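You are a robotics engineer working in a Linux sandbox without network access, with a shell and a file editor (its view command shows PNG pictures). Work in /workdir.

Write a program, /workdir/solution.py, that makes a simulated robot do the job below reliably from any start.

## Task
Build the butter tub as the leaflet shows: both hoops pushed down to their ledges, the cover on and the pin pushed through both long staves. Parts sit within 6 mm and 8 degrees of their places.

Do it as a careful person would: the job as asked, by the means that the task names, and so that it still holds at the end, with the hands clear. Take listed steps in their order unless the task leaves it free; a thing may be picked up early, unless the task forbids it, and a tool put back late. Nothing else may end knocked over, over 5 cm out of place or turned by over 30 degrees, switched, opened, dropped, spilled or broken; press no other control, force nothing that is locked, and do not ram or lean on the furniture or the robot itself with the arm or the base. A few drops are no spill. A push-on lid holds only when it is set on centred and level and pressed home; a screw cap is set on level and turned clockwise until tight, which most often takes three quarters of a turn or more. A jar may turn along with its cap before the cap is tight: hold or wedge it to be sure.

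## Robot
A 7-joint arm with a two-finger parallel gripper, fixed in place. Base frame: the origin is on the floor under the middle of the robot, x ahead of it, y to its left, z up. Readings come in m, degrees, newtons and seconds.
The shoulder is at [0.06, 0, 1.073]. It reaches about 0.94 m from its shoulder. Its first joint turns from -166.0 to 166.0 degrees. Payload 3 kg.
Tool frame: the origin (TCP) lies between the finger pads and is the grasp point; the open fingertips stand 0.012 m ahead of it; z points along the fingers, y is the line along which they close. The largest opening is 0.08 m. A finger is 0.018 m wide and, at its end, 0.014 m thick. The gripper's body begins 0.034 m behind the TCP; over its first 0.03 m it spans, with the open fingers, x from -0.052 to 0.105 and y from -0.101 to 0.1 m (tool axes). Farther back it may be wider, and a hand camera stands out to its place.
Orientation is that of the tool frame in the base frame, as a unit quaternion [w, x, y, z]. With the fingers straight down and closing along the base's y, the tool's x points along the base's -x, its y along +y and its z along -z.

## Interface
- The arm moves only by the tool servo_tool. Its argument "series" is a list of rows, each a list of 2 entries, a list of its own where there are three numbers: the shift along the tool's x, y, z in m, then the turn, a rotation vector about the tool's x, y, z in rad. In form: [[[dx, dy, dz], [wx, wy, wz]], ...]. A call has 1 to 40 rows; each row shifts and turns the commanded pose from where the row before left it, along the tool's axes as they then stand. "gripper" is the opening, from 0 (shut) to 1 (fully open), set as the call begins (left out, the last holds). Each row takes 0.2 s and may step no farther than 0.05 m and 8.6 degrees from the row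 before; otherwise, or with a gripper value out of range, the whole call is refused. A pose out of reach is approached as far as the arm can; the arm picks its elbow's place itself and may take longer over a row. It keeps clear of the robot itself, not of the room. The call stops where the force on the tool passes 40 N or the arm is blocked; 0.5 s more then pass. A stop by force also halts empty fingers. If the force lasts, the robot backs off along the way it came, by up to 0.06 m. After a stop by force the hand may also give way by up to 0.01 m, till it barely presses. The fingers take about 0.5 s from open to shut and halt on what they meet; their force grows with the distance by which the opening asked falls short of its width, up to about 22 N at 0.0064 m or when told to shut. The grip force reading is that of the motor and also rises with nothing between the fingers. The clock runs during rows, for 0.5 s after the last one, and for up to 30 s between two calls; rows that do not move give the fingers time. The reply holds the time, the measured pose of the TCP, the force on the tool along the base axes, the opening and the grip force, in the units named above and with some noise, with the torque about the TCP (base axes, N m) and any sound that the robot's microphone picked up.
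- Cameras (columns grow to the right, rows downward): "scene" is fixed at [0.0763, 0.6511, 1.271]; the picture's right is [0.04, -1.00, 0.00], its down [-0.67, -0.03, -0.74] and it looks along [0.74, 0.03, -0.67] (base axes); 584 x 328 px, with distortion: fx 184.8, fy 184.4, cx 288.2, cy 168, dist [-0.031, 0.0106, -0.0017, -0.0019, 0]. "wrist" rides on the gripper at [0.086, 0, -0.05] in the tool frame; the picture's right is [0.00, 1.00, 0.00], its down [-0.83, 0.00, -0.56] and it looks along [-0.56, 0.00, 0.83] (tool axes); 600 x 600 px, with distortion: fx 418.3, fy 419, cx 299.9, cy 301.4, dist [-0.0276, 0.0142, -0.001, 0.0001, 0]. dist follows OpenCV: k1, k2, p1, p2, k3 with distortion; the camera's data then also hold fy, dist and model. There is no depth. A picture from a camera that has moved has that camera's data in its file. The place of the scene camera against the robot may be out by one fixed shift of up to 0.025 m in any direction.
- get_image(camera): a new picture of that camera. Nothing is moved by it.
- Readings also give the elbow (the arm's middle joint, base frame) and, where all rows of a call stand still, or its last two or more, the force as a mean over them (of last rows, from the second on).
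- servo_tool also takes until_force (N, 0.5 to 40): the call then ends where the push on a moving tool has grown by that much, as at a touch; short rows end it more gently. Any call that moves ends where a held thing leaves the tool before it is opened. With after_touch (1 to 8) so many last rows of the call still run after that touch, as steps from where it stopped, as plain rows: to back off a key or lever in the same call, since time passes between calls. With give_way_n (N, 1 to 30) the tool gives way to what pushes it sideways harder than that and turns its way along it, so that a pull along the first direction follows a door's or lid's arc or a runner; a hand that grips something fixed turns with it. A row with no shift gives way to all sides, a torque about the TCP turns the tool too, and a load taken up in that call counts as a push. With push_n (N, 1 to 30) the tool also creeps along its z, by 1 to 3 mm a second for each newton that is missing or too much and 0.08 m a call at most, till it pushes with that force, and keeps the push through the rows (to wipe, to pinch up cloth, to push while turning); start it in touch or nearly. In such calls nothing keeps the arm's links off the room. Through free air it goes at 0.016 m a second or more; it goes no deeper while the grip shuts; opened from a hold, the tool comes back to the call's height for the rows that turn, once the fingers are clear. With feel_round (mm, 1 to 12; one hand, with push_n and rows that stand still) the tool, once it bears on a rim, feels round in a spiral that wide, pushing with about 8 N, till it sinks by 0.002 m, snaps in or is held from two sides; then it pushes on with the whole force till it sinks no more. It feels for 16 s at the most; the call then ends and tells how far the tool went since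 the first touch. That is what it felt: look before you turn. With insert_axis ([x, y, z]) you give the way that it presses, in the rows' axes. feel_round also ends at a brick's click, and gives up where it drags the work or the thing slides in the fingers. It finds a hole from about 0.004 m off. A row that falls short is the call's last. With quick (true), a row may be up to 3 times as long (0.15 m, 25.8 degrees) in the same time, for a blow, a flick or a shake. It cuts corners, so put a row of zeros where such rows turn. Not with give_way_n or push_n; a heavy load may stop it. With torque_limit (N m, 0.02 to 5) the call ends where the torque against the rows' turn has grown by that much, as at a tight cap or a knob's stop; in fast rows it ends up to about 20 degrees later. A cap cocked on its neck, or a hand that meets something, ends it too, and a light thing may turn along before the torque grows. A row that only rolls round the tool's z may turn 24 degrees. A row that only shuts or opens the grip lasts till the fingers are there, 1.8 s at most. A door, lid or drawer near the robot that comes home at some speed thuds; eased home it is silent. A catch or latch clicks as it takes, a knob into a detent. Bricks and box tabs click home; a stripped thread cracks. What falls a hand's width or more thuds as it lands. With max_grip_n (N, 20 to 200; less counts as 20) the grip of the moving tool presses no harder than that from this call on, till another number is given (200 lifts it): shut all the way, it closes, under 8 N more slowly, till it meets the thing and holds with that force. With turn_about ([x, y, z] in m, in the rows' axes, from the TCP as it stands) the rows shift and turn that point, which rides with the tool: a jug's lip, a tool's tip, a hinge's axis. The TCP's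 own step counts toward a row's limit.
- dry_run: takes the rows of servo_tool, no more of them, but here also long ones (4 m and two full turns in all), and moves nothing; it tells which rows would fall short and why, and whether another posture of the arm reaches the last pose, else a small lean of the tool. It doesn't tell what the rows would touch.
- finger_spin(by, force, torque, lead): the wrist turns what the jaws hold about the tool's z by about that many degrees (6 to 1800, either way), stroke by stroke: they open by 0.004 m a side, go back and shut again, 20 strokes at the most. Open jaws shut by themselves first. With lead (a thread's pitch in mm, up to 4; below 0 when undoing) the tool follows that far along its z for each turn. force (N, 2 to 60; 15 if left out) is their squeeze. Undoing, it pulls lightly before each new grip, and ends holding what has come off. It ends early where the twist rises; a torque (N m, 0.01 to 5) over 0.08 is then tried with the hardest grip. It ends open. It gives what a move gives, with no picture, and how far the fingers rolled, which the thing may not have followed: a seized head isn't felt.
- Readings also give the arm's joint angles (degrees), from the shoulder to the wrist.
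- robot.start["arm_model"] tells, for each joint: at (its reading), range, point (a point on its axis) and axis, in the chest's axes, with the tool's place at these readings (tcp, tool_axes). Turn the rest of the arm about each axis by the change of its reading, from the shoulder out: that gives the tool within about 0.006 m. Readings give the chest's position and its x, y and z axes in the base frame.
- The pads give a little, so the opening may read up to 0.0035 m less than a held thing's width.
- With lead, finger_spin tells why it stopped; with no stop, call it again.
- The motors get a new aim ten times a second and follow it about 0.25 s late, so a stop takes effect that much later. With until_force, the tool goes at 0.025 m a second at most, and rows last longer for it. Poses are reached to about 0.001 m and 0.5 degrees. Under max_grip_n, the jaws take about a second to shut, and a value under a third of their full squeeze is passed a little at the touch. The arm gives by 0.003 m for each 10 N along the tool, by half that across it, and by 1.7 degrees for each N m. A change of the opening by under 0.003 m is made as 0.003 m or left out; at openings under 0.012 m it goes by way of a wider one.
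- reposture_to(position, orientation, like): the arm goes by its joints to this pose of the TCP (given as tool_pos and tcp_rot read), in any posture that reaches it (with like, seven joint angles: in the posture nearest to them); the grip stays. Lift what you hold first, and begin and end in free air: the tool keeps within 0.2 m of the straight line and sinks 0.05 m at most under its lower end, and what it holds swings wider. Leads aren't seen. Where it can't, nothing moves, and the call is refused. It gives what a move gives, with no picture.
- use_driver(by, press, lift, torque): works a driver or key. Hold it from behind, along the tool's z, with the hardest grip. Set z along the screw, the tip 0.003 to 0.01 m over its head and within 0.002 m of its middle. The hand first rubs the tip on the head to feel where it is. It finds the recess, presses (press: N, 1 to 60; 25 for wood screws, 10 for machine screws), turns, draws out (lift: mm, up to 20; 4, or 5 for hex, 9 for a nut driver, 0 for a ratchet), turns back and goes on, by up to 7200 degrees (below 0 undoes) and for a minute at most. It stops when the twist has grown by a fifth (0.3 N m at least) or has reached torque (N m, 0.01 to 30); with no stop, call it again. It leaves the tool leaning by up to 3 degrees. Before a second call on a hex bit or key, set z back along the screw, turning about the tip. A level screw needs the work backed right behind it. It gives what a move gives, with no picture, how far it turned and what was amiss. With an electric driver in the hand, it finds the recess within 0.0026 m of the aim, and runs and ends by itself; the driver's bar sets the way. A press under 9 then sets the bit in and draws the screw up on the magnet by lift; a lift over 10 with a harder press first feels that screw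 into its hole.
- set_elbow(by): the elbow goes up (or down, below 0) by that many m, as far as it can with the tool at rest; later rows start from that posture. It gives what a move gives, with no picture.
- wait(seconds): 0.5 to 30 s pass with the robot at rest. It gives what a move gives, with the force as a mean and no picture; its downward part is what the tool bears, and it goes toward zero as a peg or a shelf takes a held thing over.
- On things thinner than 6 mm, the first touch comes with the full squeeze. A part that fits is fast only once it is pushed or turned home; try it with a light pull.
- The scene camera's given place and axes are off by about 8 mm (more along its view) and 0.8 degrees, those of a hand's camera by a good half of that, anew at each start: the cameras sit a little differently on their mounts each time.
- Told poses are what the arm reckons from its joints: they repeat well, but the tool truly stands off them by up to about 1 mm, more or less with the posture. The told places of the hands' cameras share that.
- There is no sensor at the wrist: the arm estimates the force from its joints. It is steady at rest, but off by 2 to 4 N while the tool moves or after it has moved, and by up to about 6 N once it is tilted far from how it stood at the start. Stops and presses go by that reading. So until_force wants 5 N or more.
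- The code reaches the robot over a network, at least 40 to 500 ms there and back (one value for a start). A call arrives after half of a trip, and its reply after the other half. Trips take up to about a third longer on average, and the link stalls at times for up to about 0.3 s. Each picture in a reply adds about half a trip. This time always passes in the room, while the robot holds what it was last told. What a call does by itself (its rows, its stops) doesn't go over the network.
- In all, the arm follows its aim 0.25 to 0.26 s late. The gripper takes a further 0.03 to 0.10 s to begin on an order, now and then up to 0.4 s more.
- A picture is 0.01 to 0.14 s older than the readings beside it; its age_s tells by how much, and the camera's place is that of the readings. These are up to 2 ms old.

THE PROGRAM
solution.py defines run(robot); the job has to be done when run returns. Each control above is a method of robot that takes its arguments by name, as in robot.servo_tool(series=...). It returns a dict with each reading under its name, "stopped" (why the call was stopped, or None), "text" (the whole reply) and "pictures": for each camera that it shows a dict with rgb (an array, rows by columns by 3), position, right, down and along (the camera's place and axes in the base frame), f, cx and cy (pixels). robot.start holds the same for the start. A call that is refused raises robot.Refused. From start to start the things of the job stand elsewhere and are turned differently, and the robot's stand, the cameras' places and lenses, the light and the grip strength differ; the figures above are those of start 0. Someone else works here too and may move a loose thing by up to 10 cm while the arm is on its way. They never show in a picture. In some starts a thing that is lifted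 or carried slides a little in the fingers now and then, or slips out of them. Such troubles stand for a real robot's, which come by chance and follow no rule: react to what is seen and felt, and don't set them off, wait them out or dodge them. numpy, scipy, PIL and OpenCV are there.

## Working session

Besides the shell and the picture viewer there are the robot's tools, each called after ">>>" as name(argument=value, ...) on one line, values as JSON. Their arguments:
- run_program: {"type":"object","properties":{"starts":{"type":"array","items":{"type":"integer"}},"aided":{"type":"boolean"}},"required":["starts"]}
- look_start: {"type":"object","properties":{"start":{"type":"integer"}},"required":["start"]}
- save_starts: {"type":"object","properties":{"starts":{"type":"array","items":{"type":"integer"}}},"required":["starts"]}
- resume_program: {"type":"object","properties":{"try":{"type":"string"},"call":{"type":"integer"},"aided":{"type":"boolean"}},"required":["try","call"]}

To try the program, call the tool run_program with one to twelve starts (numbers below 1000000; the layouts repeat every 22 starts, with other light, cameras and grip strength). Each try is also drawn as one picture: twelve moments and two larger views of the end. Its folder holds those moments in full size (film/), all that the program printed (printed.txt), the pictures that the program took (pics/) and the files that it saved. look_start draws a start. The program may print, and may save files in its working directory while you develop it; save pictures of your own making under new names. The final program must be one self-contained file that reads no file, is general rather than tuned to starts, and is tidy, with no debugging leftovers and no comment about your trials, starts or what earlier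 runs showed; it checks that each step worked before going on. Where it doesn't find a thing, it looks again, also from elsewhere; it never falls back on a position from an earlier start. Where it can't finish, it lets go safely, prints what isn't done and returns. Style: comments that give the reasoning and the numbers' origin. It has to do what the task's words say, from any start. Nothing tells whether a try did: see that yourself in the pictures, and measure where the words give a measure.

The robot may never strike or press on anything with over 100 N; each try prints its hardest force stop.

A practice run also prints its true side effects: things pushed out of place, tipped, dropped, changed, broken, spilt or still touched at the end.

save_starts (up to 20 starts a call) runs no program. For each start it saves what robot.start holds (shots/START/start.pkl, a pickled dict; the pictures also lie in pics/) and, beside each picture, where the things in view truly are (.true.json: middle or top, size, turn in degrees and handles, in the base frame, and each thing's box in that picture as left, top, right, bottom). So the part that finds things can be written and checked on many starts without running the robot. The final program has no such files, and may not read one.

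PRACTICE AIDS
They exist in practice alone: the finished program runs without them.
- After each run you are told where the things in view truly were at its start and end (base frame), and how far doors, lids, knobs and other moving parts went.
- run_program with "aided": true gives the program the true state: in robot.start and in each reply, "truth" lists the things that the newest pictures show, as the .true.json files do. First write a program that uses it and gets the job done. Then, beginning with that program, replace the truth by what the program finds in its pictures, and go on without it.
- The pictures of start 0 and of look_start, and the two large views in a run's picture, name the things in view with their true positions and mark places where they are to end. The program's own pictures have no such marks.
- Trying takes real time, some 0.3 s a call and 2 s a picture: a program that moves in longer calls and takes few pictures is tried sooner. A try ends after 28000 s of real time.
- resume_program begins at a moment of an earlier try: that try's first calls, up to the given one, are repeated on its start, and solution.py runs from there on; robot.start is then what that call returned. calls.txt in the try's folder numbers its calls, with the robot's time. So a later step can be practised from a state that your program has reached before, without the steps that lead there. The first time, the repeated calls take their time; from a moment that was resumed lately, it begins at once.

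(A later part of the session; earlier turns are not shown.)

```bash
cd /workdir/dev; cat src/86_hand.py src/90_job.py
```

```text
# ------------------------------------------------------------------ handling the parts


class Hand:
    """Takes, carries, sets down and slides parts. Each step is checked by touch or by sight."""

    def __init__(self, scene):
        self.scene, self.arm = scene, scene.arm
        self.part = self.grip = self.width = None       # what it holds, and that part's pose in the tool frame

    @property
    def boxes(self):
        held = placed(self.grip, self.part.shape.boxes) if self.part else NO_BOXES
        return np.concatenate([hand_boxes(self.arm.opening), held])

    def go(self, q, goal):
        travel(self.arm, q, goal, self.boxes, self.scene.obstacles(self.part))

    def back_out(self):
        """If the hand stands so tightly that no way up is clear, it feels its way to where there is the most room."""
        arm, tool, obstacles = self.arm, self.boxes, self.scene.obstacles(self.part)
        if room_on_way(arm.q, tool, obstacles) > 0.02 or len(ways_up(arm.q, tool, obstacles)) > 1:
            return
        steps = [rise * UP + 0.06 * level_dir(a * DEG) for rise in (0.02, 0.1) for a in range(0, 360, 45)] + [0.1 * UP]
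        ways = [follow(arm.q, between(arm.T, shifted(arm.T, step), 0.02, 1)) for step in steps]
        merits = [-np.inf if way is None else room_on_way(way[-1], tool, obstacles) + 3 * room_on_way(way, tool, obstacles)
                  for way in ways]
        arm.feel(shifted(arm.T, steps[np.argmax(merits)]), force=8)

    def glance(self, part, views):
        """A last look, for someone may have moved the part meanwhile. Gives the small motion by which its pose changed."""
        scene, view, before = self.scene, self.arm.picture(), part.T
        here = scene.refit(part, [view], (4, 3, 2))
        if here.shown > 150 and (here.score < 0.3 or norm(here.middle - part.middle) > 6 * MM):
            scene.views = []
            raise Trouble(f"the {part.shape.name} seems to have moved")
        part.T = scene.refit(part, views + [view], (3, 2, 2)).T
        scene.views = []
        return part.T @ inv(before)

    def take(self, part, hold, views):
        arm = self.arm
        opening = opening_for(hold.width, PLAY)
        arm.grip(opening)
        # A symmetric part is from now on reckoned in the turn for which the grasp was planned.
        part.failed, part.T = [inv(hold.T) @ part.T @ T for T in part.failed], hold.T
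        goal = hold.T @ hold.grasp
        part.failed.append(hold.grasp)      # till it has been set down well
        self.go(hold.q_empty, shifted(goal, hold.way))
        goal = self.glance(part, views) @ goal
        # Where the bite is small, the fingertips go on till they feel what the part lies on.
        deeper = 2.5 * MM * hold.shallow
        arm.servo(shifted(goal, hold.way))
        if arm.feel(goal, shifted(goal, -deeper * UP)) < deeper + 2.5 * MM:
            arm.grip(0)
            self.width = hold.width
            if self.is_gripping():
                self.part, self.grip = part, inv(arm.T) @ part.T
                return self.lift(hold)
            arm.grip(opening)
        arm.feel(shifted(goal, hold.way), force=15)
        raise Trouble(f"the fingers did not get hold of the {part.shape.name}")

    def is_gripping(self):
        # The pads give by up to 3.5 mm.
        return max(self.width - 5 * MM, 0.35 * self.width) < self.arm.opening < self.width + 2.5 * MM

    def lift(self, hold):
        """Lift the part free, and see that it still sits well enough in the fingers to be carried."""
        arm, part, start, way, gripped = self.arm, self.part, self.arm.T, hold.laden[-1], self.grip
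        if arm.feel(shifted(start, 0.3 * way), force=14) > 4 * MM and self.is_gripping():
            arm.servo(start)
            self.let_go(hold.way)
            raise Trouble(f"the {part.shape.name} is caught on something")
        arm.servo(shifted(start, way), step=0.015)
        if not self.measure():
            arm.feel(start, force=6)
            self.let_go(hold.way)
            self.scene.look_round(part.middle)
            raise Trouble(f"the {part.shape.name} was not to be seen in the fingers")
        if apart(inv(gripped), inv(self.grip))[0] > 6 * MM and point_gaps(arm.T[None, :3, 3], part.boxes).min() > 3 * MM:
            raise Trouble(f"the {part.shape.name} has slid to the ends of the fingers")

    def measure(self):
        """See how the part sits in the fingers, for it may slide or swing. Gives the view, if it shows that."""
        arm, part, view = self.arm, self.part, self.arm.picture(with_fingers=True)
        if not self.is_gripping():
            self.part = None
            self.scene.forget(part)
            self.let_go(0.03 * UP)
            self.scene.look_round(arm.T[:3, 3], 0.16)
            raise Trouble(f"the {part.shape.name} slipped out of the fingers")
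        cover = np.concatenate([placed(arm.T, grown(fingers(arm.opening + MM), -0.5 * MM)), solid(self.scene.built.values())])
        held = held_pose(part.shape, arm.T, self.grip, view, cover)
        if held:
            if part.shape is PIN:       # its roll cannot be seen
                held.T = pose(axes(held.T[:3, 2], (arm.T @ self.grip)[:3, 0]), held.T[:3, 3])
            self.grip, part.T = inv(arm.T) @ held.T, held.T
        return held and view

    def best_drop(self, places):
        """The best hold in which the part, as it sits in the fingers, can be brought to one of the places; or None."""
        arm, obstacles = self.arm, self.scene.obstacles(self.part)
        grasp = Grasps(inv(self.grip)[None], np.array([self.width]), np.zeros(1), np.zeros(1), np.zeros(1, bool))
        for squeeze in (0, 1.5 * MM, 3 * MM):
            ends = drops(self.part.shape, grasp, places, obstacles, squeeze)
            for hold in ends:       # once the hand is there, it had better stay
                hold.cost -= close_to(shifted(hold.T, hold.laden[-1]), arm.T @ self.grip, 0.03, 15 * DEG)
            for _ in range(6):
                plan = cheapest([ends], obstacles)
                if not plan:
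                    break
                if route(arm.q, plan[0].q_laden, self.boxes, obstacles) is not None:
                    return plan[0]
                ends.remove(plan[0])
        return None

    def bring(self, places):
        """Carry the part to where the way into the best of the places begins; gives the hold and a view from there.

        If it has slid on the way, the hand may have to stand otherwise, so that is planned anew.
        """
        for allowed in (2, 2, 4, 5):
            grip, hold = self.grip, self.best_drop(places)
            if not hold:
                break
            try:
                self.go(hold.q_laden, shifted(hold.T @ hold.grasp, hold.laden[-1]))
            finally:
                view = self.measure()
            if not view:
                break
            if close_to(grip, self.grip, allowed * MM, allowed * DEG):
                return hold, view
        raise Trouble(f"held as it is, the {self.part.shape.name} cannot be put there")

    def put(self, places):
        """Set the part down in one of the places, and let go once it is felt to rest there. Gives the place."""
        arm, part = self.arm, self.part
        # If it catches on an edge, it tries a little to each side.
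        for aside in ((0, 0), (0, 0), (1.5, 0), (-1.5, 0), (0, 1.5), (0, -1.5)):
            hold, view = self.bring(places)
            place, places = hold.place, [hold.place]
            if place.frame is self.scene.board:
                self.scene.refit_board([view], self.in_front())
            elif not self.sees_tub(view):
                raise Trouble("the tub is not where it was")
            if self.enter(place, pose(p=(*np.multiply(aside, MM), 0)) @ inv(place.T) @ hold.T):
                part.T, part.failed, part.slides = arm.T @ self.grip, [], []
                self.let_go(hold.way)
                return place
        self.scene.misses.append(places[0].T[:3, 3])
        raise Trouble(f"the {part.shape.name} does not go in")

    def in_front(self):
        """The boxes of the fingers and the held part, which hide some of the camera's view."""
        self.part.T = self.arm.T @ self.grip
        return grown(np.concatenate([placed(self.arm.T, fingers(self.arm.opening)), self.part.boxes]), MM)

    def sees_tub(self, view):
        return self.scene.refit_tub([view], self.in_front())

    def enter(self, place, local):
        """Lead the held part to this pose in the place's frame. If it does not get there, lead it out again and give False."""
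        arm, back = self.arm, unit(place.entry[0])
        offsets, passed, start = place.entry[::-1] + [np.zeros(3)], [arm.aim], place.frame.middle
        for leg in list(zip(offsets, offsets[1:])) if place.watched else [offsets]:
            last, grip = leg[-1] is offsets[-1], self.grip
            way = [shifted(place.T @ local @ inv(grip), offset) for offset in leg]
            arm.feel(*way, shifted(way[-1], -last * place.beyond * back), force=place.force if last else 6, step=0.004)
            passed += [T for T in way[:-1] if place.watched or dot(T[:3, 3] - arm.T[:3, 3], back) > -MM]
            off = arm.T[:3, 3] - way[-1][:3, 3]
            if dot(off, back) > place.slack or norm(np.cross(off, back)) > 3 * MM or not self.is_gripping():
                break
            view = place.watched and self.measure()
            if view and not (self.sees_tub(view) and dot(start - place.frame.middle, unit(leg[0] - leg[1])) < 3 * MM
                             and close_to(grip, self.grip, 5 * MM, 4 * DEG)):
                break
        else:
            return True
        arm.feel(*passed[::-1], force=15)
        return False

    def put_anyhow(self):
        """However the part may hang, lower it over the roomiest spot in reach till it touches, and let go."""
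        arm, scene = self.arm, self.scene
        x, y = np.meshgrid(np.arange(-0.36, 0.37, 0.03), np.arange(-0.15, 0.06, 0.03))
        spots = apply(scene.board.T, np.c_[x.ravel(), y.ravel(), 0 * x.ravel()])
        tall = boxes_of(p for p in scene.parts(self.part) if p is scene.tub or p.middle[2] > scene.floor + 0.05)
        low = np.concatenate([scene.board.boxes[1:], boxes_of(scene.parts(self.part, scene.board))])
        merit = (np.minimum(point_gaps(spots, np.concatenate([scene.clutter, tall])).min(1), 0.2)
                 + np.minimum(point_gaps(spots, low).min(1), 0.1)
                 - np.maximum(0, out_from_shoulder(spots) - 0.62) - 0.1 * norm(spots - arm.T[:3, 3], axis=1))
        spot = spots[merit.argmax()]
        above = pose(axes(-UP, arm.T[:3, 0] - arm.T[:3, 2]), spot + 0.2 * UP)
        try:
            options = np.concatenate([postures(above @ pose(rot(2, a * DEG)))[:1] for a in range(0, 360, 45)])
            q = options[np.abs(options - arm.q).max(1).argmin()]
            self.go(q, tool_pose(q))
        finally:
            arm.feel(shifted(arm.T, (spot[2] + 0.012 - arm.T[2, 3]) * UP), force=6)
            scene.forget(self.part)
            self.let_go(0.06 * UP)
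        scene.look_round(spot)

    def let_go(self, way):
        self.arm.grip(opening_for(self.width, RELEASE))
        self.part = None
        self.arm.feel(shifted(self.arm.aim, way), force=15)

    def withdraw(self):
        """End with an empty hand, clear of the work."""
        if self.part:
            self.put_anyhow()
        if self.scene.board:
            self.scene.rise()

    def straighten(self, stave, place):
        """Close the fingers round the top of a leaning stave, where that top belongs."""
        arm, play = self.arm, 0.013
        grasps = grasps_of(stave.shape)
        grasps = grasps[(grasps.width < 9 * MM) & (grasps.T[:, 2, 2] < -0.97)]
        obstacles = self.scene.obstacles(stave)
        plan = cheapest([holds(place.T, grasps, play, [MM * UP], obstacles)], obstacles)
        if plan:
            goal, self.width = place.T @ plan[0].grasp, plan[0].width
            arm.grip(opening_for(self.width, play))
            self.go(plan[0].q_empty, shifted(goal, plan[0].way))
            if arm.feel(goal) < 2.5 * MM:
                arm.grip(0)
                stave.T = place.T
            self.let_go(plan[0].way)

    def push_hoop(self, shape, sides):
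        """Push a hoop down from one of these sides. Gives how far over its ledge it stays, or None if there is no way."""
        arm, found = self.arm, pushing_way(self.scene, shape, sides)
        if not found:
            return None
        q, above, home = found
        arm.grip(0)
        self.go(q, above)
        arm.feel(shifted(home, -7 * MM * UP), force=10, step=0.004)
        height = arm.T[2, 3] - home[2, 3] + 1.5 * MM        # the pads and the ledge give by that much
        arm.servo(above)
        return height

    def slide(self, move, views):
        """Press the shut fingertips on a lying part, whose pads grip better than wood on wood, and slide it."""
        arm, part = self.arm, move.part
        part.slides.append(move.end)
        found = finger_path(self.scene, part, move.motions)
        if not found:
            raise Trouble(f"the fingers cannot get at the {part.shape.name} to slide it")
        q, path = found
        arm.grip(0)
        self.go(q, shifted(path[0], 0.04 * UP))
        self.glance(part, views)
        arm.feel(shifted(path[0], -7 * MM * UP), force=6, step=0.004)
        height = arm.T[2, 3] - path[0, 2, 3]
        if abs(height) < 6 * MM:
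            if move.sinks:
                arm.servo(rest=3, push_n=8)
                arm.servo(*shifted(path[1:], height * UP), step=0.003, turn=2 * DEG, push_n=8)
            else:
                # The arm gives by 3 mm for each 10 N, so this presses with about 8 N.
                arm.servo(shifted(path[0], (height - 2 * MM) * UP))
                arm.feel(*shifted(path[1:], (height - 2 * MM) * UP), force=15)
        arm.aim = arm.T
        done = norm((arm.T[:3, 3] - path[-1, :3, 3])[:2]) < 0.01
        part.T = move.end if done else pose(arm.T[:3, :3], np.r_[arm.T[:2, 3], path[0, 2, 3]]) @ inv(path[0]) @ part.T
        arm.servo(shifted(arm.T, 0.04 * UP))


def held_pose(shape, tool, grip, view, cover):
    """The held part as fitted to one view, from its last grip and from ways in which it may have slipped; or None."""
    def attempt(T, reaches):
        return rate(fit(Part(shape, T), [view], cover, reaches, LOOSE / 4), [view], cover)

    def slipped(swings, tilts, shifts):
        return np.array([tool @ pose(rot(1, swing * DEG) @ rot(0, tilt * DEG), (x * MM, 0, z * MM)) @ grip
                         for swing, tilt, (x, z) in product(swings, tilts, shifts)])

    def likeliest(guesses, count):
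        i = np.flatnonzero(shape.crease)[::2]
        along = shape.along[i] @ np.swapaxes(guesses[:, :3, :3], 1, 2)
        value, shown = view.evidence(apply(guesses, shape.points[i]), along, view.broad_edges())
        merit = np.minimum(value, 1).sum(1) / (shown.sum(1) + 0.3 * len(i))
        return [attempt(T, (8, 5, 3, 2, 2)) for T in guesses[np.argsort(-merit)[:count]]]

    def best(fits, least):
        # The part has to lie between the pads.
        fits = [f for f in fits if f.score > least and point_gaps(apply(tool, [0.008 * UP]), f.boxes).min() < 0.011]
        return likeliest_fit(fits, tool @ grip)

    close = [attempt(tool @ grip, reaches) for reaches in ((4, 3, 2, 2), (12, 8, 5, 3, 2, 2))]
    if not best(close, 0.66):
        down = -tool[2, [0, 2]]
        shifts = [d * down + step for d in range(0, 25, 3) for step in ((0, 0), (3, 0), (-3, 0), (0, 3), (0, -3))]
        close += likeliest(slipped(range(-9, 10, 3), range(-8, 9, 2), shifts), 20)
    ticks = np.arange(-15, 16, 3)
    return (best(close, 0.55) or best(likeliest(slipped(np.arange(-90, 91, 2.5), [0], list(product(ticks, ticks))), 15), 0.6)
            or best(close, 0.45) or best([f for f in close if apart(f.T, tool @ grip)[0] < 2 * MM], 0.3))
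# ------------------------------------------------------------------ the job


class Job:
    def __init__(self, robot):
        self.arm = Arm(robot)
        self.scene = Scene(self.arm)
        self.hand = Hand(self.scene)

    def make(self, move, goals):
        """Make a planned move from what a close look shows. Gives the place that the part went to, if it was carried."""
        scene, hand, part = self.scene, self.hand, move.part
        views = scene.check(part)
        if move.plan is None:
            hand.slide(move, views)
            scene.check(part)
            return None
        place = move.plan[1].place
        places = [goal for goal in goals if goal.name == place.name] or [place]
        move = carry(scene, part, places)
        if not move:
            raise Trouble(f"seen closely, the {part.shape.name} cannot be taken as planned")
        hand.take(part, move.plan[0], views)
        return hand.put(places)

    def at_a_loss(self, shape):
        """With no move to make, look closely at the parts of this kind, for they may be false finds, and then everywhere."""
        for part in [p for p in self.scene.loose if p.shape is shape]:
            part.failed, part.slides = part.failed[-1:], part.slides[-1:]
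            self.scene.check(part)
        self.scene.look_everywhere()
        raise Trouble(f"no {shape.name} can be taken")

    def recover(self):
        """After a trouble, what the hand holds is put somewhere safe, and the tub is looked at anew."""
        scene, hand = self.scene, self.hand
        hand.back_out()
        if not hand.part:
            return
        for choose in (stations, lying_places):
            if hand.part:
                places = choose(scene, hand.part)
                for place in places:
                    place.cost += 10 * norm(place.T[:3, 3] - hand.part.middle)
                with reported():
                    hand.put(places)
        if hand.part:
            hand.put_anyhow()
        self.check_tub()

    def check_tub(self):
        """Look whether the staves stand in their places; in doubt, look again from all sides."""
        scene = self.scene
        scene.sort_out()
        views = scene.look_into_tub()
        doubtful = scene.review_tub(views, 0.3) and LIGHT_HOOP not in scene.built
        if doubtful or not all(scene.update(scene.built[shape], views) for shape in (COVER, PIN) if shape in scene.built):
            scene.look_round(scene.tub.middle)
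        scene.sort_out()

    def straighten_staves(self):
        """A stave that leans inward by over 2.5 degrees is in its neighbour's way, so it is set upright."""
        scene = self.scene
        for k, stave in scene.built.items():
            place = groove_place(scene, k, 0.7)
            if apply(inv(place.T) @ stave.T, stave.shape.height * UP)[0] < -0.045 * stave.shape.height:
                self.hand.straighten(stave, place)

    def next_stave(self):
        """One move toward the next stave of the leaflet: the two long ones, those at the back, those in front.

        Of the short ones, those beside a long one come first, while their other side is still free.
        """
        scene = self.scene
        empty = [k for k in (0, 5, 1, 4, 2, 3, 6, 9, 7, 8) if k not in scene.built]
        shape = stave_for(empty[0])
        goals = [place for k in (empty[:1] if shape is SHORT else empty) if stave_for(k) is shape
                 for place in groove_places(scene, k)]
        move = (not scene.built and clearing_move(scene)) or next_move(scene, shape, goals)
        place = self.make(move or self.at_a_loss(shape), goals)
        if place and place.name is not None:
            self.check_tub()
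            self.straighten_staves()

    def fit_part(self, shape):
        """One move toward putting a hoop, the cover or the pin on the tub."""
        scene = self.scene
        if shape is PIN:
            scene.look_at_holes()
        goals = final_places(scene, shape)
        if self.make(next_move(scene, shape, goals) or self.at_a_loss(shape), goals) in goals:
            self.check_tub()

    def push_hoop(self, shape):
        """A hoop that is pushed on one side locks, so it is pushed from four sides in turn, till it is felt on its ledge on all."""
        scene, heights = self.scene, []
        for sides in 3 * [(234, 252, 270), (54, 72, 90), (306, 288, 270), (126, 108, 90)]:
            heights.append(self.hand.push_hoop(shape, sides))
            felt = [height for height in heights[-4:] if height is not None]
            if len(heights) >= 4 and felt and max(felt) < 2.5 * MM:
                break
        else:
            raise Trouble(f"the {shape.name} does not go down to its ledge")
        if max(felt) < -4 * MM:
            scene.forget(scene.built[shape])
            scene.look_round(scene.tub.middle)
            raise Trouble(f"the {shape.name} is not on the tub")
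        scene.pushed.add(shape)
        for k in range(10):
            scene.built[k].T = groove_place(scene, k, HOOPED_LEAN).T
        self.check_tub()

    def steps_left(self):
        """What the leaflet still asks for, in its order: the words for each step and the way to get on with it."""
        scene = self.scene
        steps = [("finding the parts", scene.survey, self.scene.surveyed),
                 ("the staves", self.next_stave, all(k in scene.built for k in range(10)))]
        for shape in HOOPS + (COVER, PIN):
            steps.append((f"putting the {shape.name} on", partial(self.fit_part, shape), shape in scene.built))
            if shape in HOOPS:
                steps.append((f"pushing the {shape.name} down", partial(self.push_hoop, shape), shape in scene.pushed))
        return [(words, step) for words, step, done in steps if not done]

    def build(self):
        """The job takes some 30 moves. It is given up after 200, or after 25 without progress."""
        best, idle = np.inf, 0
        for _ in range(200):
            left = self.steps_left()
            still = len(left) - len(self.scene.built)
            best, idle = min(best, still), (idle + 1) * (still >= best)
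            if not left or idle > 25:
                break
            with reported():
                left[0][1]()
            with reported():
                self.recover()


@contextmanager
def reported():
    """Whatever goes wrong in a step is told, and the job goes on from a new look."""
    try:
        yield
    except Exception as trouble:
        print(f"{type(trouble).__name__}: {trouble}.")


def run(robot):
    job = Job(robot)
    job.build()
    with reported():
        job.hand.withdraw()
    left = [words for words, _ in job.steps_left()]
    print(f"Not done: {', '.join(left)}." if left else "The tub is built.")
```

```bash
cd /workdir/dev; cat src/70_scene.py
```

```text
# ------------------------------------------------------------------ what stands where

KIT = {LONG: 2, SHORT: 8, LIGHT_HOOP: 1, DARK_HOOP: 1, COVER: 1, PIN: 1}
STAVES, HOOPS = (LONG, SHORT), (LIGHT_HOOP, DARK_HOOP)
HOOPED_LEAN = -0.7      # degrees; a hoop draws the staves in till their joints are shut


def stave_for(k):
    """The kind of stave that belongs in the k-th of the ten places round the tub."""
    return SHORT if k % 5 else LONG


def below(z):
    return np.array([box((-2000, 2000), (-2000, 2000), (z / MM - 300, z / MM))])


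def out_from_shoulder(points):
    return norm((points - SHOULDER)[..., :2], axis=-1)


class Scene:
    """The parts as last seen, and the ways to look at them."""

    def __init__(self, arm):
        self.arm = arm
        self.tub = self.board = self.leaflet = None
        self.surveyed = False
        self.loose = []             # parts that lie about
        self.built = {}             # parts in their places, by the place's name
        self.pushed = set()         # the kinds of hoop that were felt on their ledges
        self.strays = np.zeros((0, 2, 3))       # edges of whatever else stands up from the table
        self.phantoms = []          # finds that close looks did not bear out
        self.misses = []            # where a part would not go down
        self.rounds = 0             # how often it has looked round again
        self.views = []             # pictures taken since the hand last touched anything
        # Till the table is known, the hand keeps above the height at which it started.
        self.unknown = below(min(arm.T[2, 3] - 0.04, SHOULDER[2] - 0.06))

    @property
    def floor(self):
        return self.tub.T[2, 3] - BOARD_THICKNESS

    @property
    def clutter(self):
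        return np.concatenate([NO_BOXES] + [post(line, self.floor) for line in self.strays])

    def parts(self, *without):
        fixtures = [p for p in (self.tub, self.board, self.leaflet) if p]
        return [p for p in fixtures + self.loose + list(self.built.values()) if p not in without]

    def obstacles(self, *without):
        table = below(self.floor) if self.board else NO_BOXES
        return np.concatenate([ROBOT_BULK, table, self.unknown, self.clutter, boxes_of(self.parts(*without))])

    def missing(self, shape):
        return KIT[shape] - sum(p.shape is shape for p in self.parts())

    def on_board(self, *point):
        return apply(self.board.T, point)

    def look(self, eye, target, rolls=None):
        view = look(self.arm, eye, target, self.obstacles(), rolls)
        if view:
            self.views.append(view)
        return view

    def find_tub(self):
        """Sweep the hand camera round from on high till it shows the tub's bottom."""
        tub = spot_tub(self.arm.picture())
        self.arm.servo(shifted(self.arm.T, max(0.03, SHOULDER[2] + 0.02 - self.arm.T[2, 3]) * UP))
        for reach, azimuth in [(r, a * DEG) for r in (0.55, 0.35, 0.75) for a in (20, 60, 100, -20, -60, -100)]:
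            if tub.score > 0.55:
                break
            way = level_dir(azimuth)
            view = self.look(SHOULDER + 0.75 * reach * way + 0.16 * UP, SHOULDER + reach * way - 0.35 * UP)
            tub = spot_tub(view) if view else tub
        if tub.score <= 0.55:
            raise Trouble("the tub's bottom is not to be seen")
        self.tub = tub

    def find_board(self):
        """See the tub from several sides, which gives a first calibration; then find the board."""
        tub = self.tub
        # The leaflet on its stand is the tallest thing near the work, at 0.26 m.
        self.unknown = below(tub.T[2, 3] + 0.265)
        inward = heading(SHOULDER - tub.middle) + 0.4 * np.sin(2 * self.rounds)
        sightings = []
        for side, lean, roll in ((0, 0.17, 0), (75, 0.15, 70), (-75, 0.15, -70), (0, 0.01, 130), (0, 0.06, -130)):
            eye = tub.middle + lean * level_dir(inward + side * DEG) + 0.35 * UP
            view = self.look(eye, tub.middle, (roll + np.array([0, -25, 25, -50, 50])) * DEG)
            own = view and spot_tub(view)
            if own and own.score > 0.5 and norm(own.middle - tub.middle) < 0.15:
                own.T = nearest_turn(own.T, (sightings[0][2] if sightings else own).T, 36 * DEG)
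                sightings.append((0, view, own))
        if len(sightings) < 3:
            self.rounds += 1
            raise Trouble("the tub's bottom is not to be seen from enough sides")
        tub.T = sightings[0][2].T
        calibrate(self.arm.calibration, [tub], sightings)
        self.views = [view for _, view, _ in sightings]
        self.board = find_board(tub, self.views)
        if not self.board:
            self.rounds += 1
            raise Trouble("the board is not to be seen")
        tub.T = nearest_turn(tub.T, self.board.T, 36 * DEG)

    def recalibrate(self, views):
        """Many views of the racks and the tub fix the camera's place to a few tenths of a millimetre."""
        for reaches in ((10, 7, 4, 2), (7, 4, 2), (5, 3, 2)):
            parts = [self.tub, self.board]
            sightings = [(k, view, rate(fit(Part(p.shape, p.T), [view], reaches=reaches, stiffness=LOOSE / 4), [view]))
                         for k, p in enumerate(parts) for view in views]
            calibrate(self.arm.calibration, parts, [s for s in sightings if s[2].score > 0.3])

    def scan(self, stations):
        """Look from each station; each later round stands 0.04 m off to another side."""
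        aside = 0.04 * level_dir(2.4 * self.rounds) * (self.rounds > 0)
        for eye, target in stations:
            self.look(self.on_board(*eye) + aside, self.on_board(*target))

    def survey(self):
        """Look over the whole board and find the kit's parts and all that stands about."""
        self.find_tub()
        self.find_board()
        self.scan(RIGHT_STATIONS)
        self.recalibrate(self.views)
        self.leaflet = find_leaflet(space_lines(self.views, self.floor, self.floor + 0.3)[0], self.board)
        if self.leaflet:
            self.unknown = below(self.floor + 0.2)      # a long stave may stand anywhere
        self.scan(STAVE_STATIONS)
        self.recalibrate(self.views)
        self.search(self.views)
        self.comb()
        self.unknown, self.surveyed = NO_BOXES, True

    def comb(self):
        """The hand could run into a stave that stands unseen, so missing ones are sought first, most where odd edges show."""
        spots = [self.on_board(x, y, 0) for x, y in product((-0.47, -0.33, -0.19, -0.05), (-0.13, 0.05))]
        while spots and any(self.missing(shape) > 0 for shape in STAVES):
            hints = np.concatenate([self.strays.reshape(-1, 3), [part.middle for part in self.parts()]])
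            spots.sort(key=lambda spot: np.exp(-(norm((hints - spot)[:, :2], axis=1) / 0.1) ** 2).sum())
            self.look_round(spots.pop(), 0.16)

    def search(self, views):
        """Find the missing parts in these views; what else stands up in them is kept as clutter."""
        lines, votes = space_lines(views, self.floor - 4 * MM, self.floor + 0.3)
        near = (np.abs(apply(inv(self.board.T), lines.mean(1))[:, :2] - (-0.05, 0)) < (0.7, 0.35)).all(1)
        lines, votes = lines[near], votes[near]
        for shape, x in product((LIGHT_HOOP, DARK_HOOP, COVER), (0.3, -0.3)):
            if self.missing(shape):
                self.adopt([find_flat(shape, views, self.parts(), self.on_board(x, 0, 0), 0.38, self.floor)])
        wanted = self.missing(LONG) + self.missing(SHORT)
        if wanted > 0:
            x, y = np.meshgrid(np.arange(-0.66, 0.36, 0.003), np.arange(-0.26, 0.26, 0.003))
            grid = np.float32(apply(self.board.T, np.dstack([x, y, 0 * x])))
            self.adopt(find_staves(lines, views, self.parts(), self.floor, grid, wanted))
        if self.missing(PIN):
            self.adopt(find_pins(views, self.parts(), self.on_board(0, 0, 0), 0.62, self.floor))
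        odd = (votes >= 3) & (lines[..., 2].max(1) > self.floor + 0.025) & unexplained(lines, self.parts(), 6 * MM)
        unseen = sum(view.shows(self.strays.mean(1)) for view in views) < 4
        self.strays = np.concatenate([lines[odd], self.strays[unseen & unexplained(self.strays, self.parts(), 6 * MM)]])

    def adopt(self, finds):
        """Take finds for parts of the kit. One that has proved false before has to be very clear."""
        for part in filter(None, finds):
            refuted = any(p.shape is part.shape and norm(p.middle - part.middle) < 0.015 for p in self.phantoms)
            if (part.shape in STAVES or self.missing(part.shape)) and (part.score > 0.55 or not refuted):
                self.loose.append(part)

    def review(self, views):
        """Bring the known parts up to date with these views, forget those that have gone, and seek the missing."""
        self.refit_board(showing(views, self.on_board(-0.265, -0.065, 0), 4))
        near = showing(views, self.tub.middle + 0.1 * UP, 7)
        if len(near) > 2:
            for k in self.review_tub(near, 0.2):
                if LIGHT_HOOP not in self.built:        # staves within a hoop cannot go anywhere
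                    self.forget(self.built[k])
        for part in self.loose + [self.built[shape] for shape in (COVER, PIN) if shape in self.built]:
            near = showing(views, part.middle, 6)
            if len(near) > 2 and not self.update(part, near, 0.36):
                self.forget(part)
        if len(views) > 2:
            self.search(views)
        self.sort_out()

    def review_tub(self, views, least):
        """Refit the tub, its staves and its hoops; gives the places of the staves that the views do not bear out."""
        found, doubtful = self.refit_tub(views), []
        for k in (0, 5) if COVER in self.built else range(10):
            shape, stave = stave_for(k), self.built.get(k)
            if stave or self.missing(shape):
                cover = near_boxes(self.tub, views, solid(self.parts(stave)))
                fits = [rate(fit(Part(self.crown(k), groove_place(self, k, lean).T), views, cover, (5, 3, 2), SLIDING), views, cover)
                        for lean in ([HOOPED_LEAN] if self.pushed else (0, 2, -2, -4, -6, -8))]
                # An empty place scores about 0.1, a stave 0.4 to 0.8. Most staves stand upright.
                crown = max(fits, key=lambda f: f.score + 0.1 * (f is fits[0]))
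                if crown.score > (least if stave else 0.4):
                    self.built[k] = stave = stave or Part(shape, crown.T)
                    stave.T, stave.score = crown.T, crown.score
                elif stave and crown.shown > 150:
                    doubtful.append(k)
        for shape in self.pushed:
            hoop = self.built[shape]
            hoop.T = self.tub.T @ pose(p=HOME[shape] * UP)
            hoop.T = self.refit(hoop, views, (3, 2), SLIDING).T
        if not self.refit_tub(views) and not found:
            raise Trouble("the tub is not to be seen")
        return doubtful

    def sort_out(self):
        """Parts that have come to their places count as built, and those that have left them as loose."""
        others = self.loose + [self.built.pop(shape) for shape in (COVER, PIN) if shape in self.built]
        self.loose = []
        for part in others:
            name = place_of(self, part)
            if name is None or name in self.built:
                self.loose.append(part)
            else:
                self.built[name] = part

    def forget(self, part):
        self.loose = [p for p in self.loose if p is not part]
        self.built = {name: p for name, p in self.built.items() if p is not part}

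    def rise(self):
        """Go up out of the work, and keep above it: a long stave may stand anywhere now."""
        self.views = []
        if self.arm.T[2, 3] < self.floor + 0.2:
            self.arm.feel(shifted(self.arm.T, (self.floor + 0.22 - self.arm.T[2, 3]) * UP), force=12, step=0.02)
        self.unknown = below(self.floor + 0.2)

    def look_round(self, point, wide=0.13):
        """Look at a place from all sides, from above anything that may stand there now."""
        self.rise()
        middle = np.r_[point[:2], self.floor + 0.02]
        start = heading(self.arm.T[:3, 3] - middle)
        for k in range(7):
            way = level_dir(start + k * 2 * np.pi / 7)
            self.look(middle + wide * way + 0.31 * UP, middle + 0.25 * wide * way)
        self.review(self.views)
        self.unknown = NO_BOXES

    def look_into_tub(self):
        """Three pictures from above, which show the tops of all the staves; once there are hoops, more from the side."""
        top = self.tub.T[:3, 3] + SHORT_TOP * UP
        start, wide = heading(self.arm.T[:3, 3] - top), 0.14 if self.pushed else 0.09
        eyes = [top + wide * level_dir(start + k * 120 * DEG) + 0.21 * UP for k in range(3)]
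        return list(filter(None, (self.look(eye, top - 0.02 * UP) for eye in eyes)))

    def look_at_holes(self):
        """Fit the long staves to pictures from where the pin comes, which show both holes."""
        holes = apply(self.tub.T, HOLE_HEIGHT * UP)
        eyes = [holes + self.tub.T[:3, :3] @ (0.15 * level_dir(a * DEG) + 0.09 * UP) for a in (-30, 0, 30)]
        views = list(filter(None, (self.look(eye, holes) for eye in eyes)))
        if len(views) > 1:
            self.review_tub(views, 0.3)
            for k in (0, 5):
                stave = self.built[k]
                crown = fit(Part(self.crown(k), stave.T), views, solid(self.parts(stave)), (4, 3, 2, 2), LEVEL)
                stave.T = crown.T if norm(crown.middle - stave.middle) < 2.5 * MM else stave.T

    def look_everywhere(self):
        self.rise()
        self.rounds += 1
        self.scan(RIGHT_STATIONS + STAVE_STATIONS)
        self.review(self.views)
        self.unknown = NO_BOXES

    def inspect(self, part, count=2, distance=0.22):
        """Take close pictures of a part from sides that show much of it and lie well apart."""
        ways = np.array([np.cos(e) * level_dir(a) + np.sin(e) * UP
                         for e in (48 * DEG, 68 * DEG) for a in np.arange(10) * 36 * DEG])
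        eyes = part.middle + distance * ways
        points, cover = apply(part.T, part.shape.points[::4]), boxes_of(self.parts(part, self.board, self.tub))
        merit = np.array([1 - hidden(eye, points, cover).mean() for eye in eyes])
        merit += 0.4 * np.abs(ways @ part.T[:3, 0]) * (part.shape in STAVES) - 8 * np.maximum(0, out_from_shoulder(eyes) - 0.7)
        views = []
        for _ in range(count + 3):
            spread = np.min([angle_between(ways, v.eye - part.middle) for v in views] + [np.full(len(ways), 45 * DEG)], 0)
            k = np.argmax(merit + 1.5 * spread - 0.4 * norm(eyes - self.arm.T[:3, 3], axis=1))
            merit[k] = -np.inf
            views += filter(None, [self.look(eyes[k], part.middle)])
            if len(views) == count:
                break
        return views

    def refit(self, part, views, reaches=(5, 3, 2, 2), stiffness=LOOSE):
        """A copy of the part fitted to the views, with the other parts in the way."""
        cover = near_boxes(part, views, solid(self.parts(part)))
        return rate(fit(Part(part.shape, part.T), views, cover, reaches, stiffness), views, cover)

    def stand_under(self, shape, T):
        """The height of what an upright stave stands on. Its steps look alike, so pictures alone may miss it by 3 mm."""
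        foot = T[:3, 3]
        if shape not in STAVES or T[2, 2] < np.cos(8 * DEG):
            return None
        in_tub = norm((foot - self.tub.T[:3, 3])[:2]) < 0.07
        height = self.floor + BOARD_THICKNESS * within(apply(inv(self.board.T), foot), BOARD_AREA) + GROOVE_FLOOR * in_tub
        return height if abs(foot[2] - height) < 7 * MM else None

    def sunken(self, part):
        """Whether the part would reach into the board or the table, by more than a fit can be off."""
        points = apply(part.T, part.shape.points)
        ground = self.floor + BOARD_THICKNESS * within(apply(inv(self.board.T), points), BOARD_AREA, 6 * MM)
        return (points[:, 2] < ground - 4.5 * MM).any()

    def update(self, part, views, least=0.42):
        """Fit a part anew from where it was; False if the views do not bear it out there or close by."""
        cover = near_boxes(part, views, solid(self.parts(part)))

        def attempt(T, reaches):
            stand = self.stand_under(part.shape, T)
            if stand is None:
                return rate(fit(Part(part.shape, T), views, cover, reaches), views, cover)
            return rate(fit(Part(part.shape, shifted(T, (stand - T[2, 3]) * UP)), views, cover, reaches, STANDING), views, cover)

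        fits = [attempt(part.T, (3, 2, 2)), attempt(part.T, (10, 7, 4, 3, 2, 2))]
        if max(f.score for f in fits) < 0.66:
            steps = [d * MM * axis for axis in part.T[:3, :3].T for d in (-7, 7)]
            steps += [d * MM * part.T[:3, 0 if part.shape is COVER else 2] for d in (-28, -16, 16, 28)]
            fits += ([settle_pin(part.T, views, cover)] if part.shape is PIN
                     else [attempt(shifted(part.T, step), (8, 5, 3, 2, 2)) for step in steps])
        best = likeliest_fit([f for f in fits if not self.sunken(f)], part.T)
        if best and part.shape in STAVES and part in self.loose and len(views) > 1:
            turned = best_turn(best, views, cover)
            best = turned if turned.gain > 1.1 * best.gain and not self.sunken(turned) else best
        if best and best.score > least:
            part.T, part.score = best.T, best.score
            return True
        # A part that the others hide cannot be said to have gone.
        return attempt(part.T, ()).shown < 60 * len(views)

    def crown(self, k):
        return crown_shape(stave_for(k), tuple(side for side in (-1, 1) if (k + side) % 10 not in self.built))

    def whole_tub(self):
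        """The tub's bottom and what shows of the parts on it, as one part. A hoop counts once it is down."""
        own = inv(self.tub.T)
        parts = {name: p for name, p in self.built.items() if name not in HOOPS or name in self.pushed}
        edges = [carried(own @ p.T, (self.crown(name) if p.shape in STAVES else p.shape).edges) for name, p in parts.items()
                 if p.shape is not SHORT or COVER not in parts]
        return Part(Shape("tub", edges + [BOTTOM.edges], BOTTOM.boxes, placed(own, solid([self.tub, *parts.values()]))), self.tub.T)

    def refit_tub(self, views, cover=NO_BOXES):
        """The tub slides on the board at a nudge, and what is built on it goes along. False if it is not found.

        A single view, half filled by the held part, can only follow a shift of up to 3 mm; several find the tub farther off.
        """
        whole, several = self.whole_tub(), len(views) > 1
        cover = np.concatenate([cover, near_boxes(whole, views, solid(self.loose))])

        def attempt(T):
            stiffness = SLIDING * [1, 1, 1, 1, 1, 1 if several else 1e4]
            return rate(fit(Part(whole.shape, T), views, cover, (5, 4, 3, 2, 2), stiffness), views, cover)

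        tub = attempt(whole.T)
        if tub.shown < 400:
            return True
        if tub.score < 0.3:
            rivals = map(attempt, slid_poses(whole, views, 0.12 if several else 0.03, 32 * DEG * several))
            tub = max([tub, *rivals], key=lambda p: p.score + 0.04 * (p is tub))
        if not self.built:      # the floor's ten flats look alike
            tub.T = nearest_turn(tub.T, self.board.T, 36 * DEG)
        self.tub.score = tub.score
        if tub.score < 0.22 if several else tub.score < 0.13 or norm(tub.middle - whole.middle) > 3 * MM:
            return False
        for part in self.built.values():
            part.T = tub.T @ inv(self.tub.T) @ part.T
        self.tub.T = tub.T
        return True

    def refit_board(self, views, cover=NO_BOXES):
        """The board, too, may be pushed along with all that lies on it. It is known by its racks."""
        board, cover = self.board, np.concatenate([cover, solid(self.parts(self.board))])

        def attempt(T, reaches=(8, 5, 3, 2, 2)):
            return rate(fit(Part(RACKS, T), views, cover, reaches, SLIDING), views, cover)

        unmoved = attempt(board.T, ())
        if unmoved.shown < 800 or unmoved.score > 0.5:
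            return
        racks = attempt(board.T)
        if racks.score < 0.45:      # by less than half the slots' spacing, since they look alike
            racks = max([racks] + [attempt(T) for T in slid_poses(unmoved, views, 0.026, 3 * DEG)], key=lambda p: p.gain)
        moved = norm(racks.middle - unmoved.middle)
        if racks.score > max(0.45, unmoved.score + 0.15) and moved > 2 * MM:
            # A small shift may be an old one, and the tub is looked at far more often than the racks.
            kept = [self.leaflet] + [self.tub, *self.built.values()] * int(moved < 4 * MM)
            motion = racks.T @ inv(board.T)
            for part in [p for p in self.parts(*kept) if within(apply(inv(board.T), p.middle), BOARD_AREA)]:
                part.T = motion @ part.T

    def check(self, part):
        """Look closely at a part, unless that has just been done; if it has gone, look for it."""
        close = [v for v in self.views if norm(v.eye - part.middle) < 0.28 and angle_between(v.T[:3, 2], part.middle - v.eye) < 15 * DEG]
        views = close if len(close) > 1 else self.inspect(part)
        self.refit_board(views)
        if len(views) > 1 and self.update(part, views):
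            part.doubts = 0
            return views
        part.doubts += 1
        if part.doubts > 1:
            self.forget(part)
            self.phantoms.append(part)
        self.look_round(part.middle)
        raise Trouble(f"the {part.shape.name} was not where it had been seen")


def post(line, floor):
    """A box from the table up to a line in space."""
    way = (line[1] - line[0]) * [1, 1, 0]
    half = norm(way) / 2 / MM + 3
    return placed(pose(rot(2, heading(way)), (*line.mean(0)[:2], floor)),
                  np.array([box((-half, half), (-3, 3), (0, (line[:, 2].max() - floor) / MM + 2))]))


# Eye and target in the board's frame. These show the leaflet's stand and what lies right of the tub.
RIGHT_STATIONS = ([((x, -0.08, 0.39), (0.9 * x, 0.16, 0.03)) for x in (0.0, 0.15, 0.3, 0.45)]
                  + [((x, -0.2, 0.36), (0.9 * x + 0.05, -0.1, 0)) for x in (0.55, 0.42)]
                  + [((x, -0.26, 0.37), (x + 0.03, -0.08, 0)) for x in (0.28, 0.12)])
# Slanting views from the front and along the racks, which show standing
# staves, and views from above. Neighbours are some 0.13 m apart, so that each place is in five or more of them.
STAVE_STATIONS = ([((x, -0.34, 0.31), (x - 0.02, -0.06, 0.02)) for x in (0.0, -0.14, -0.28, -0.42)]
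                  + [((-0.58, -0.22, 0.33), (-0.42, -0.06, 0.02))]
                  + [((x, -0.1, 0.37), (x - 0.03, -0.04, 0)) for x in (-0.52, -0.39, -0.26, -0.13)]
                  + [((-0.06, 0.0, 0.3), (-0.28, 0.0, 0.02))]
                  + [((x, 0.06, 0.35), (x - 0.03, 0.05, 0)) for x in (-0.18, -0.31, -0.44)]
                  + [((-0.5, 0.0, 0.31), (-0.26, 0.0, 0.02))])
```

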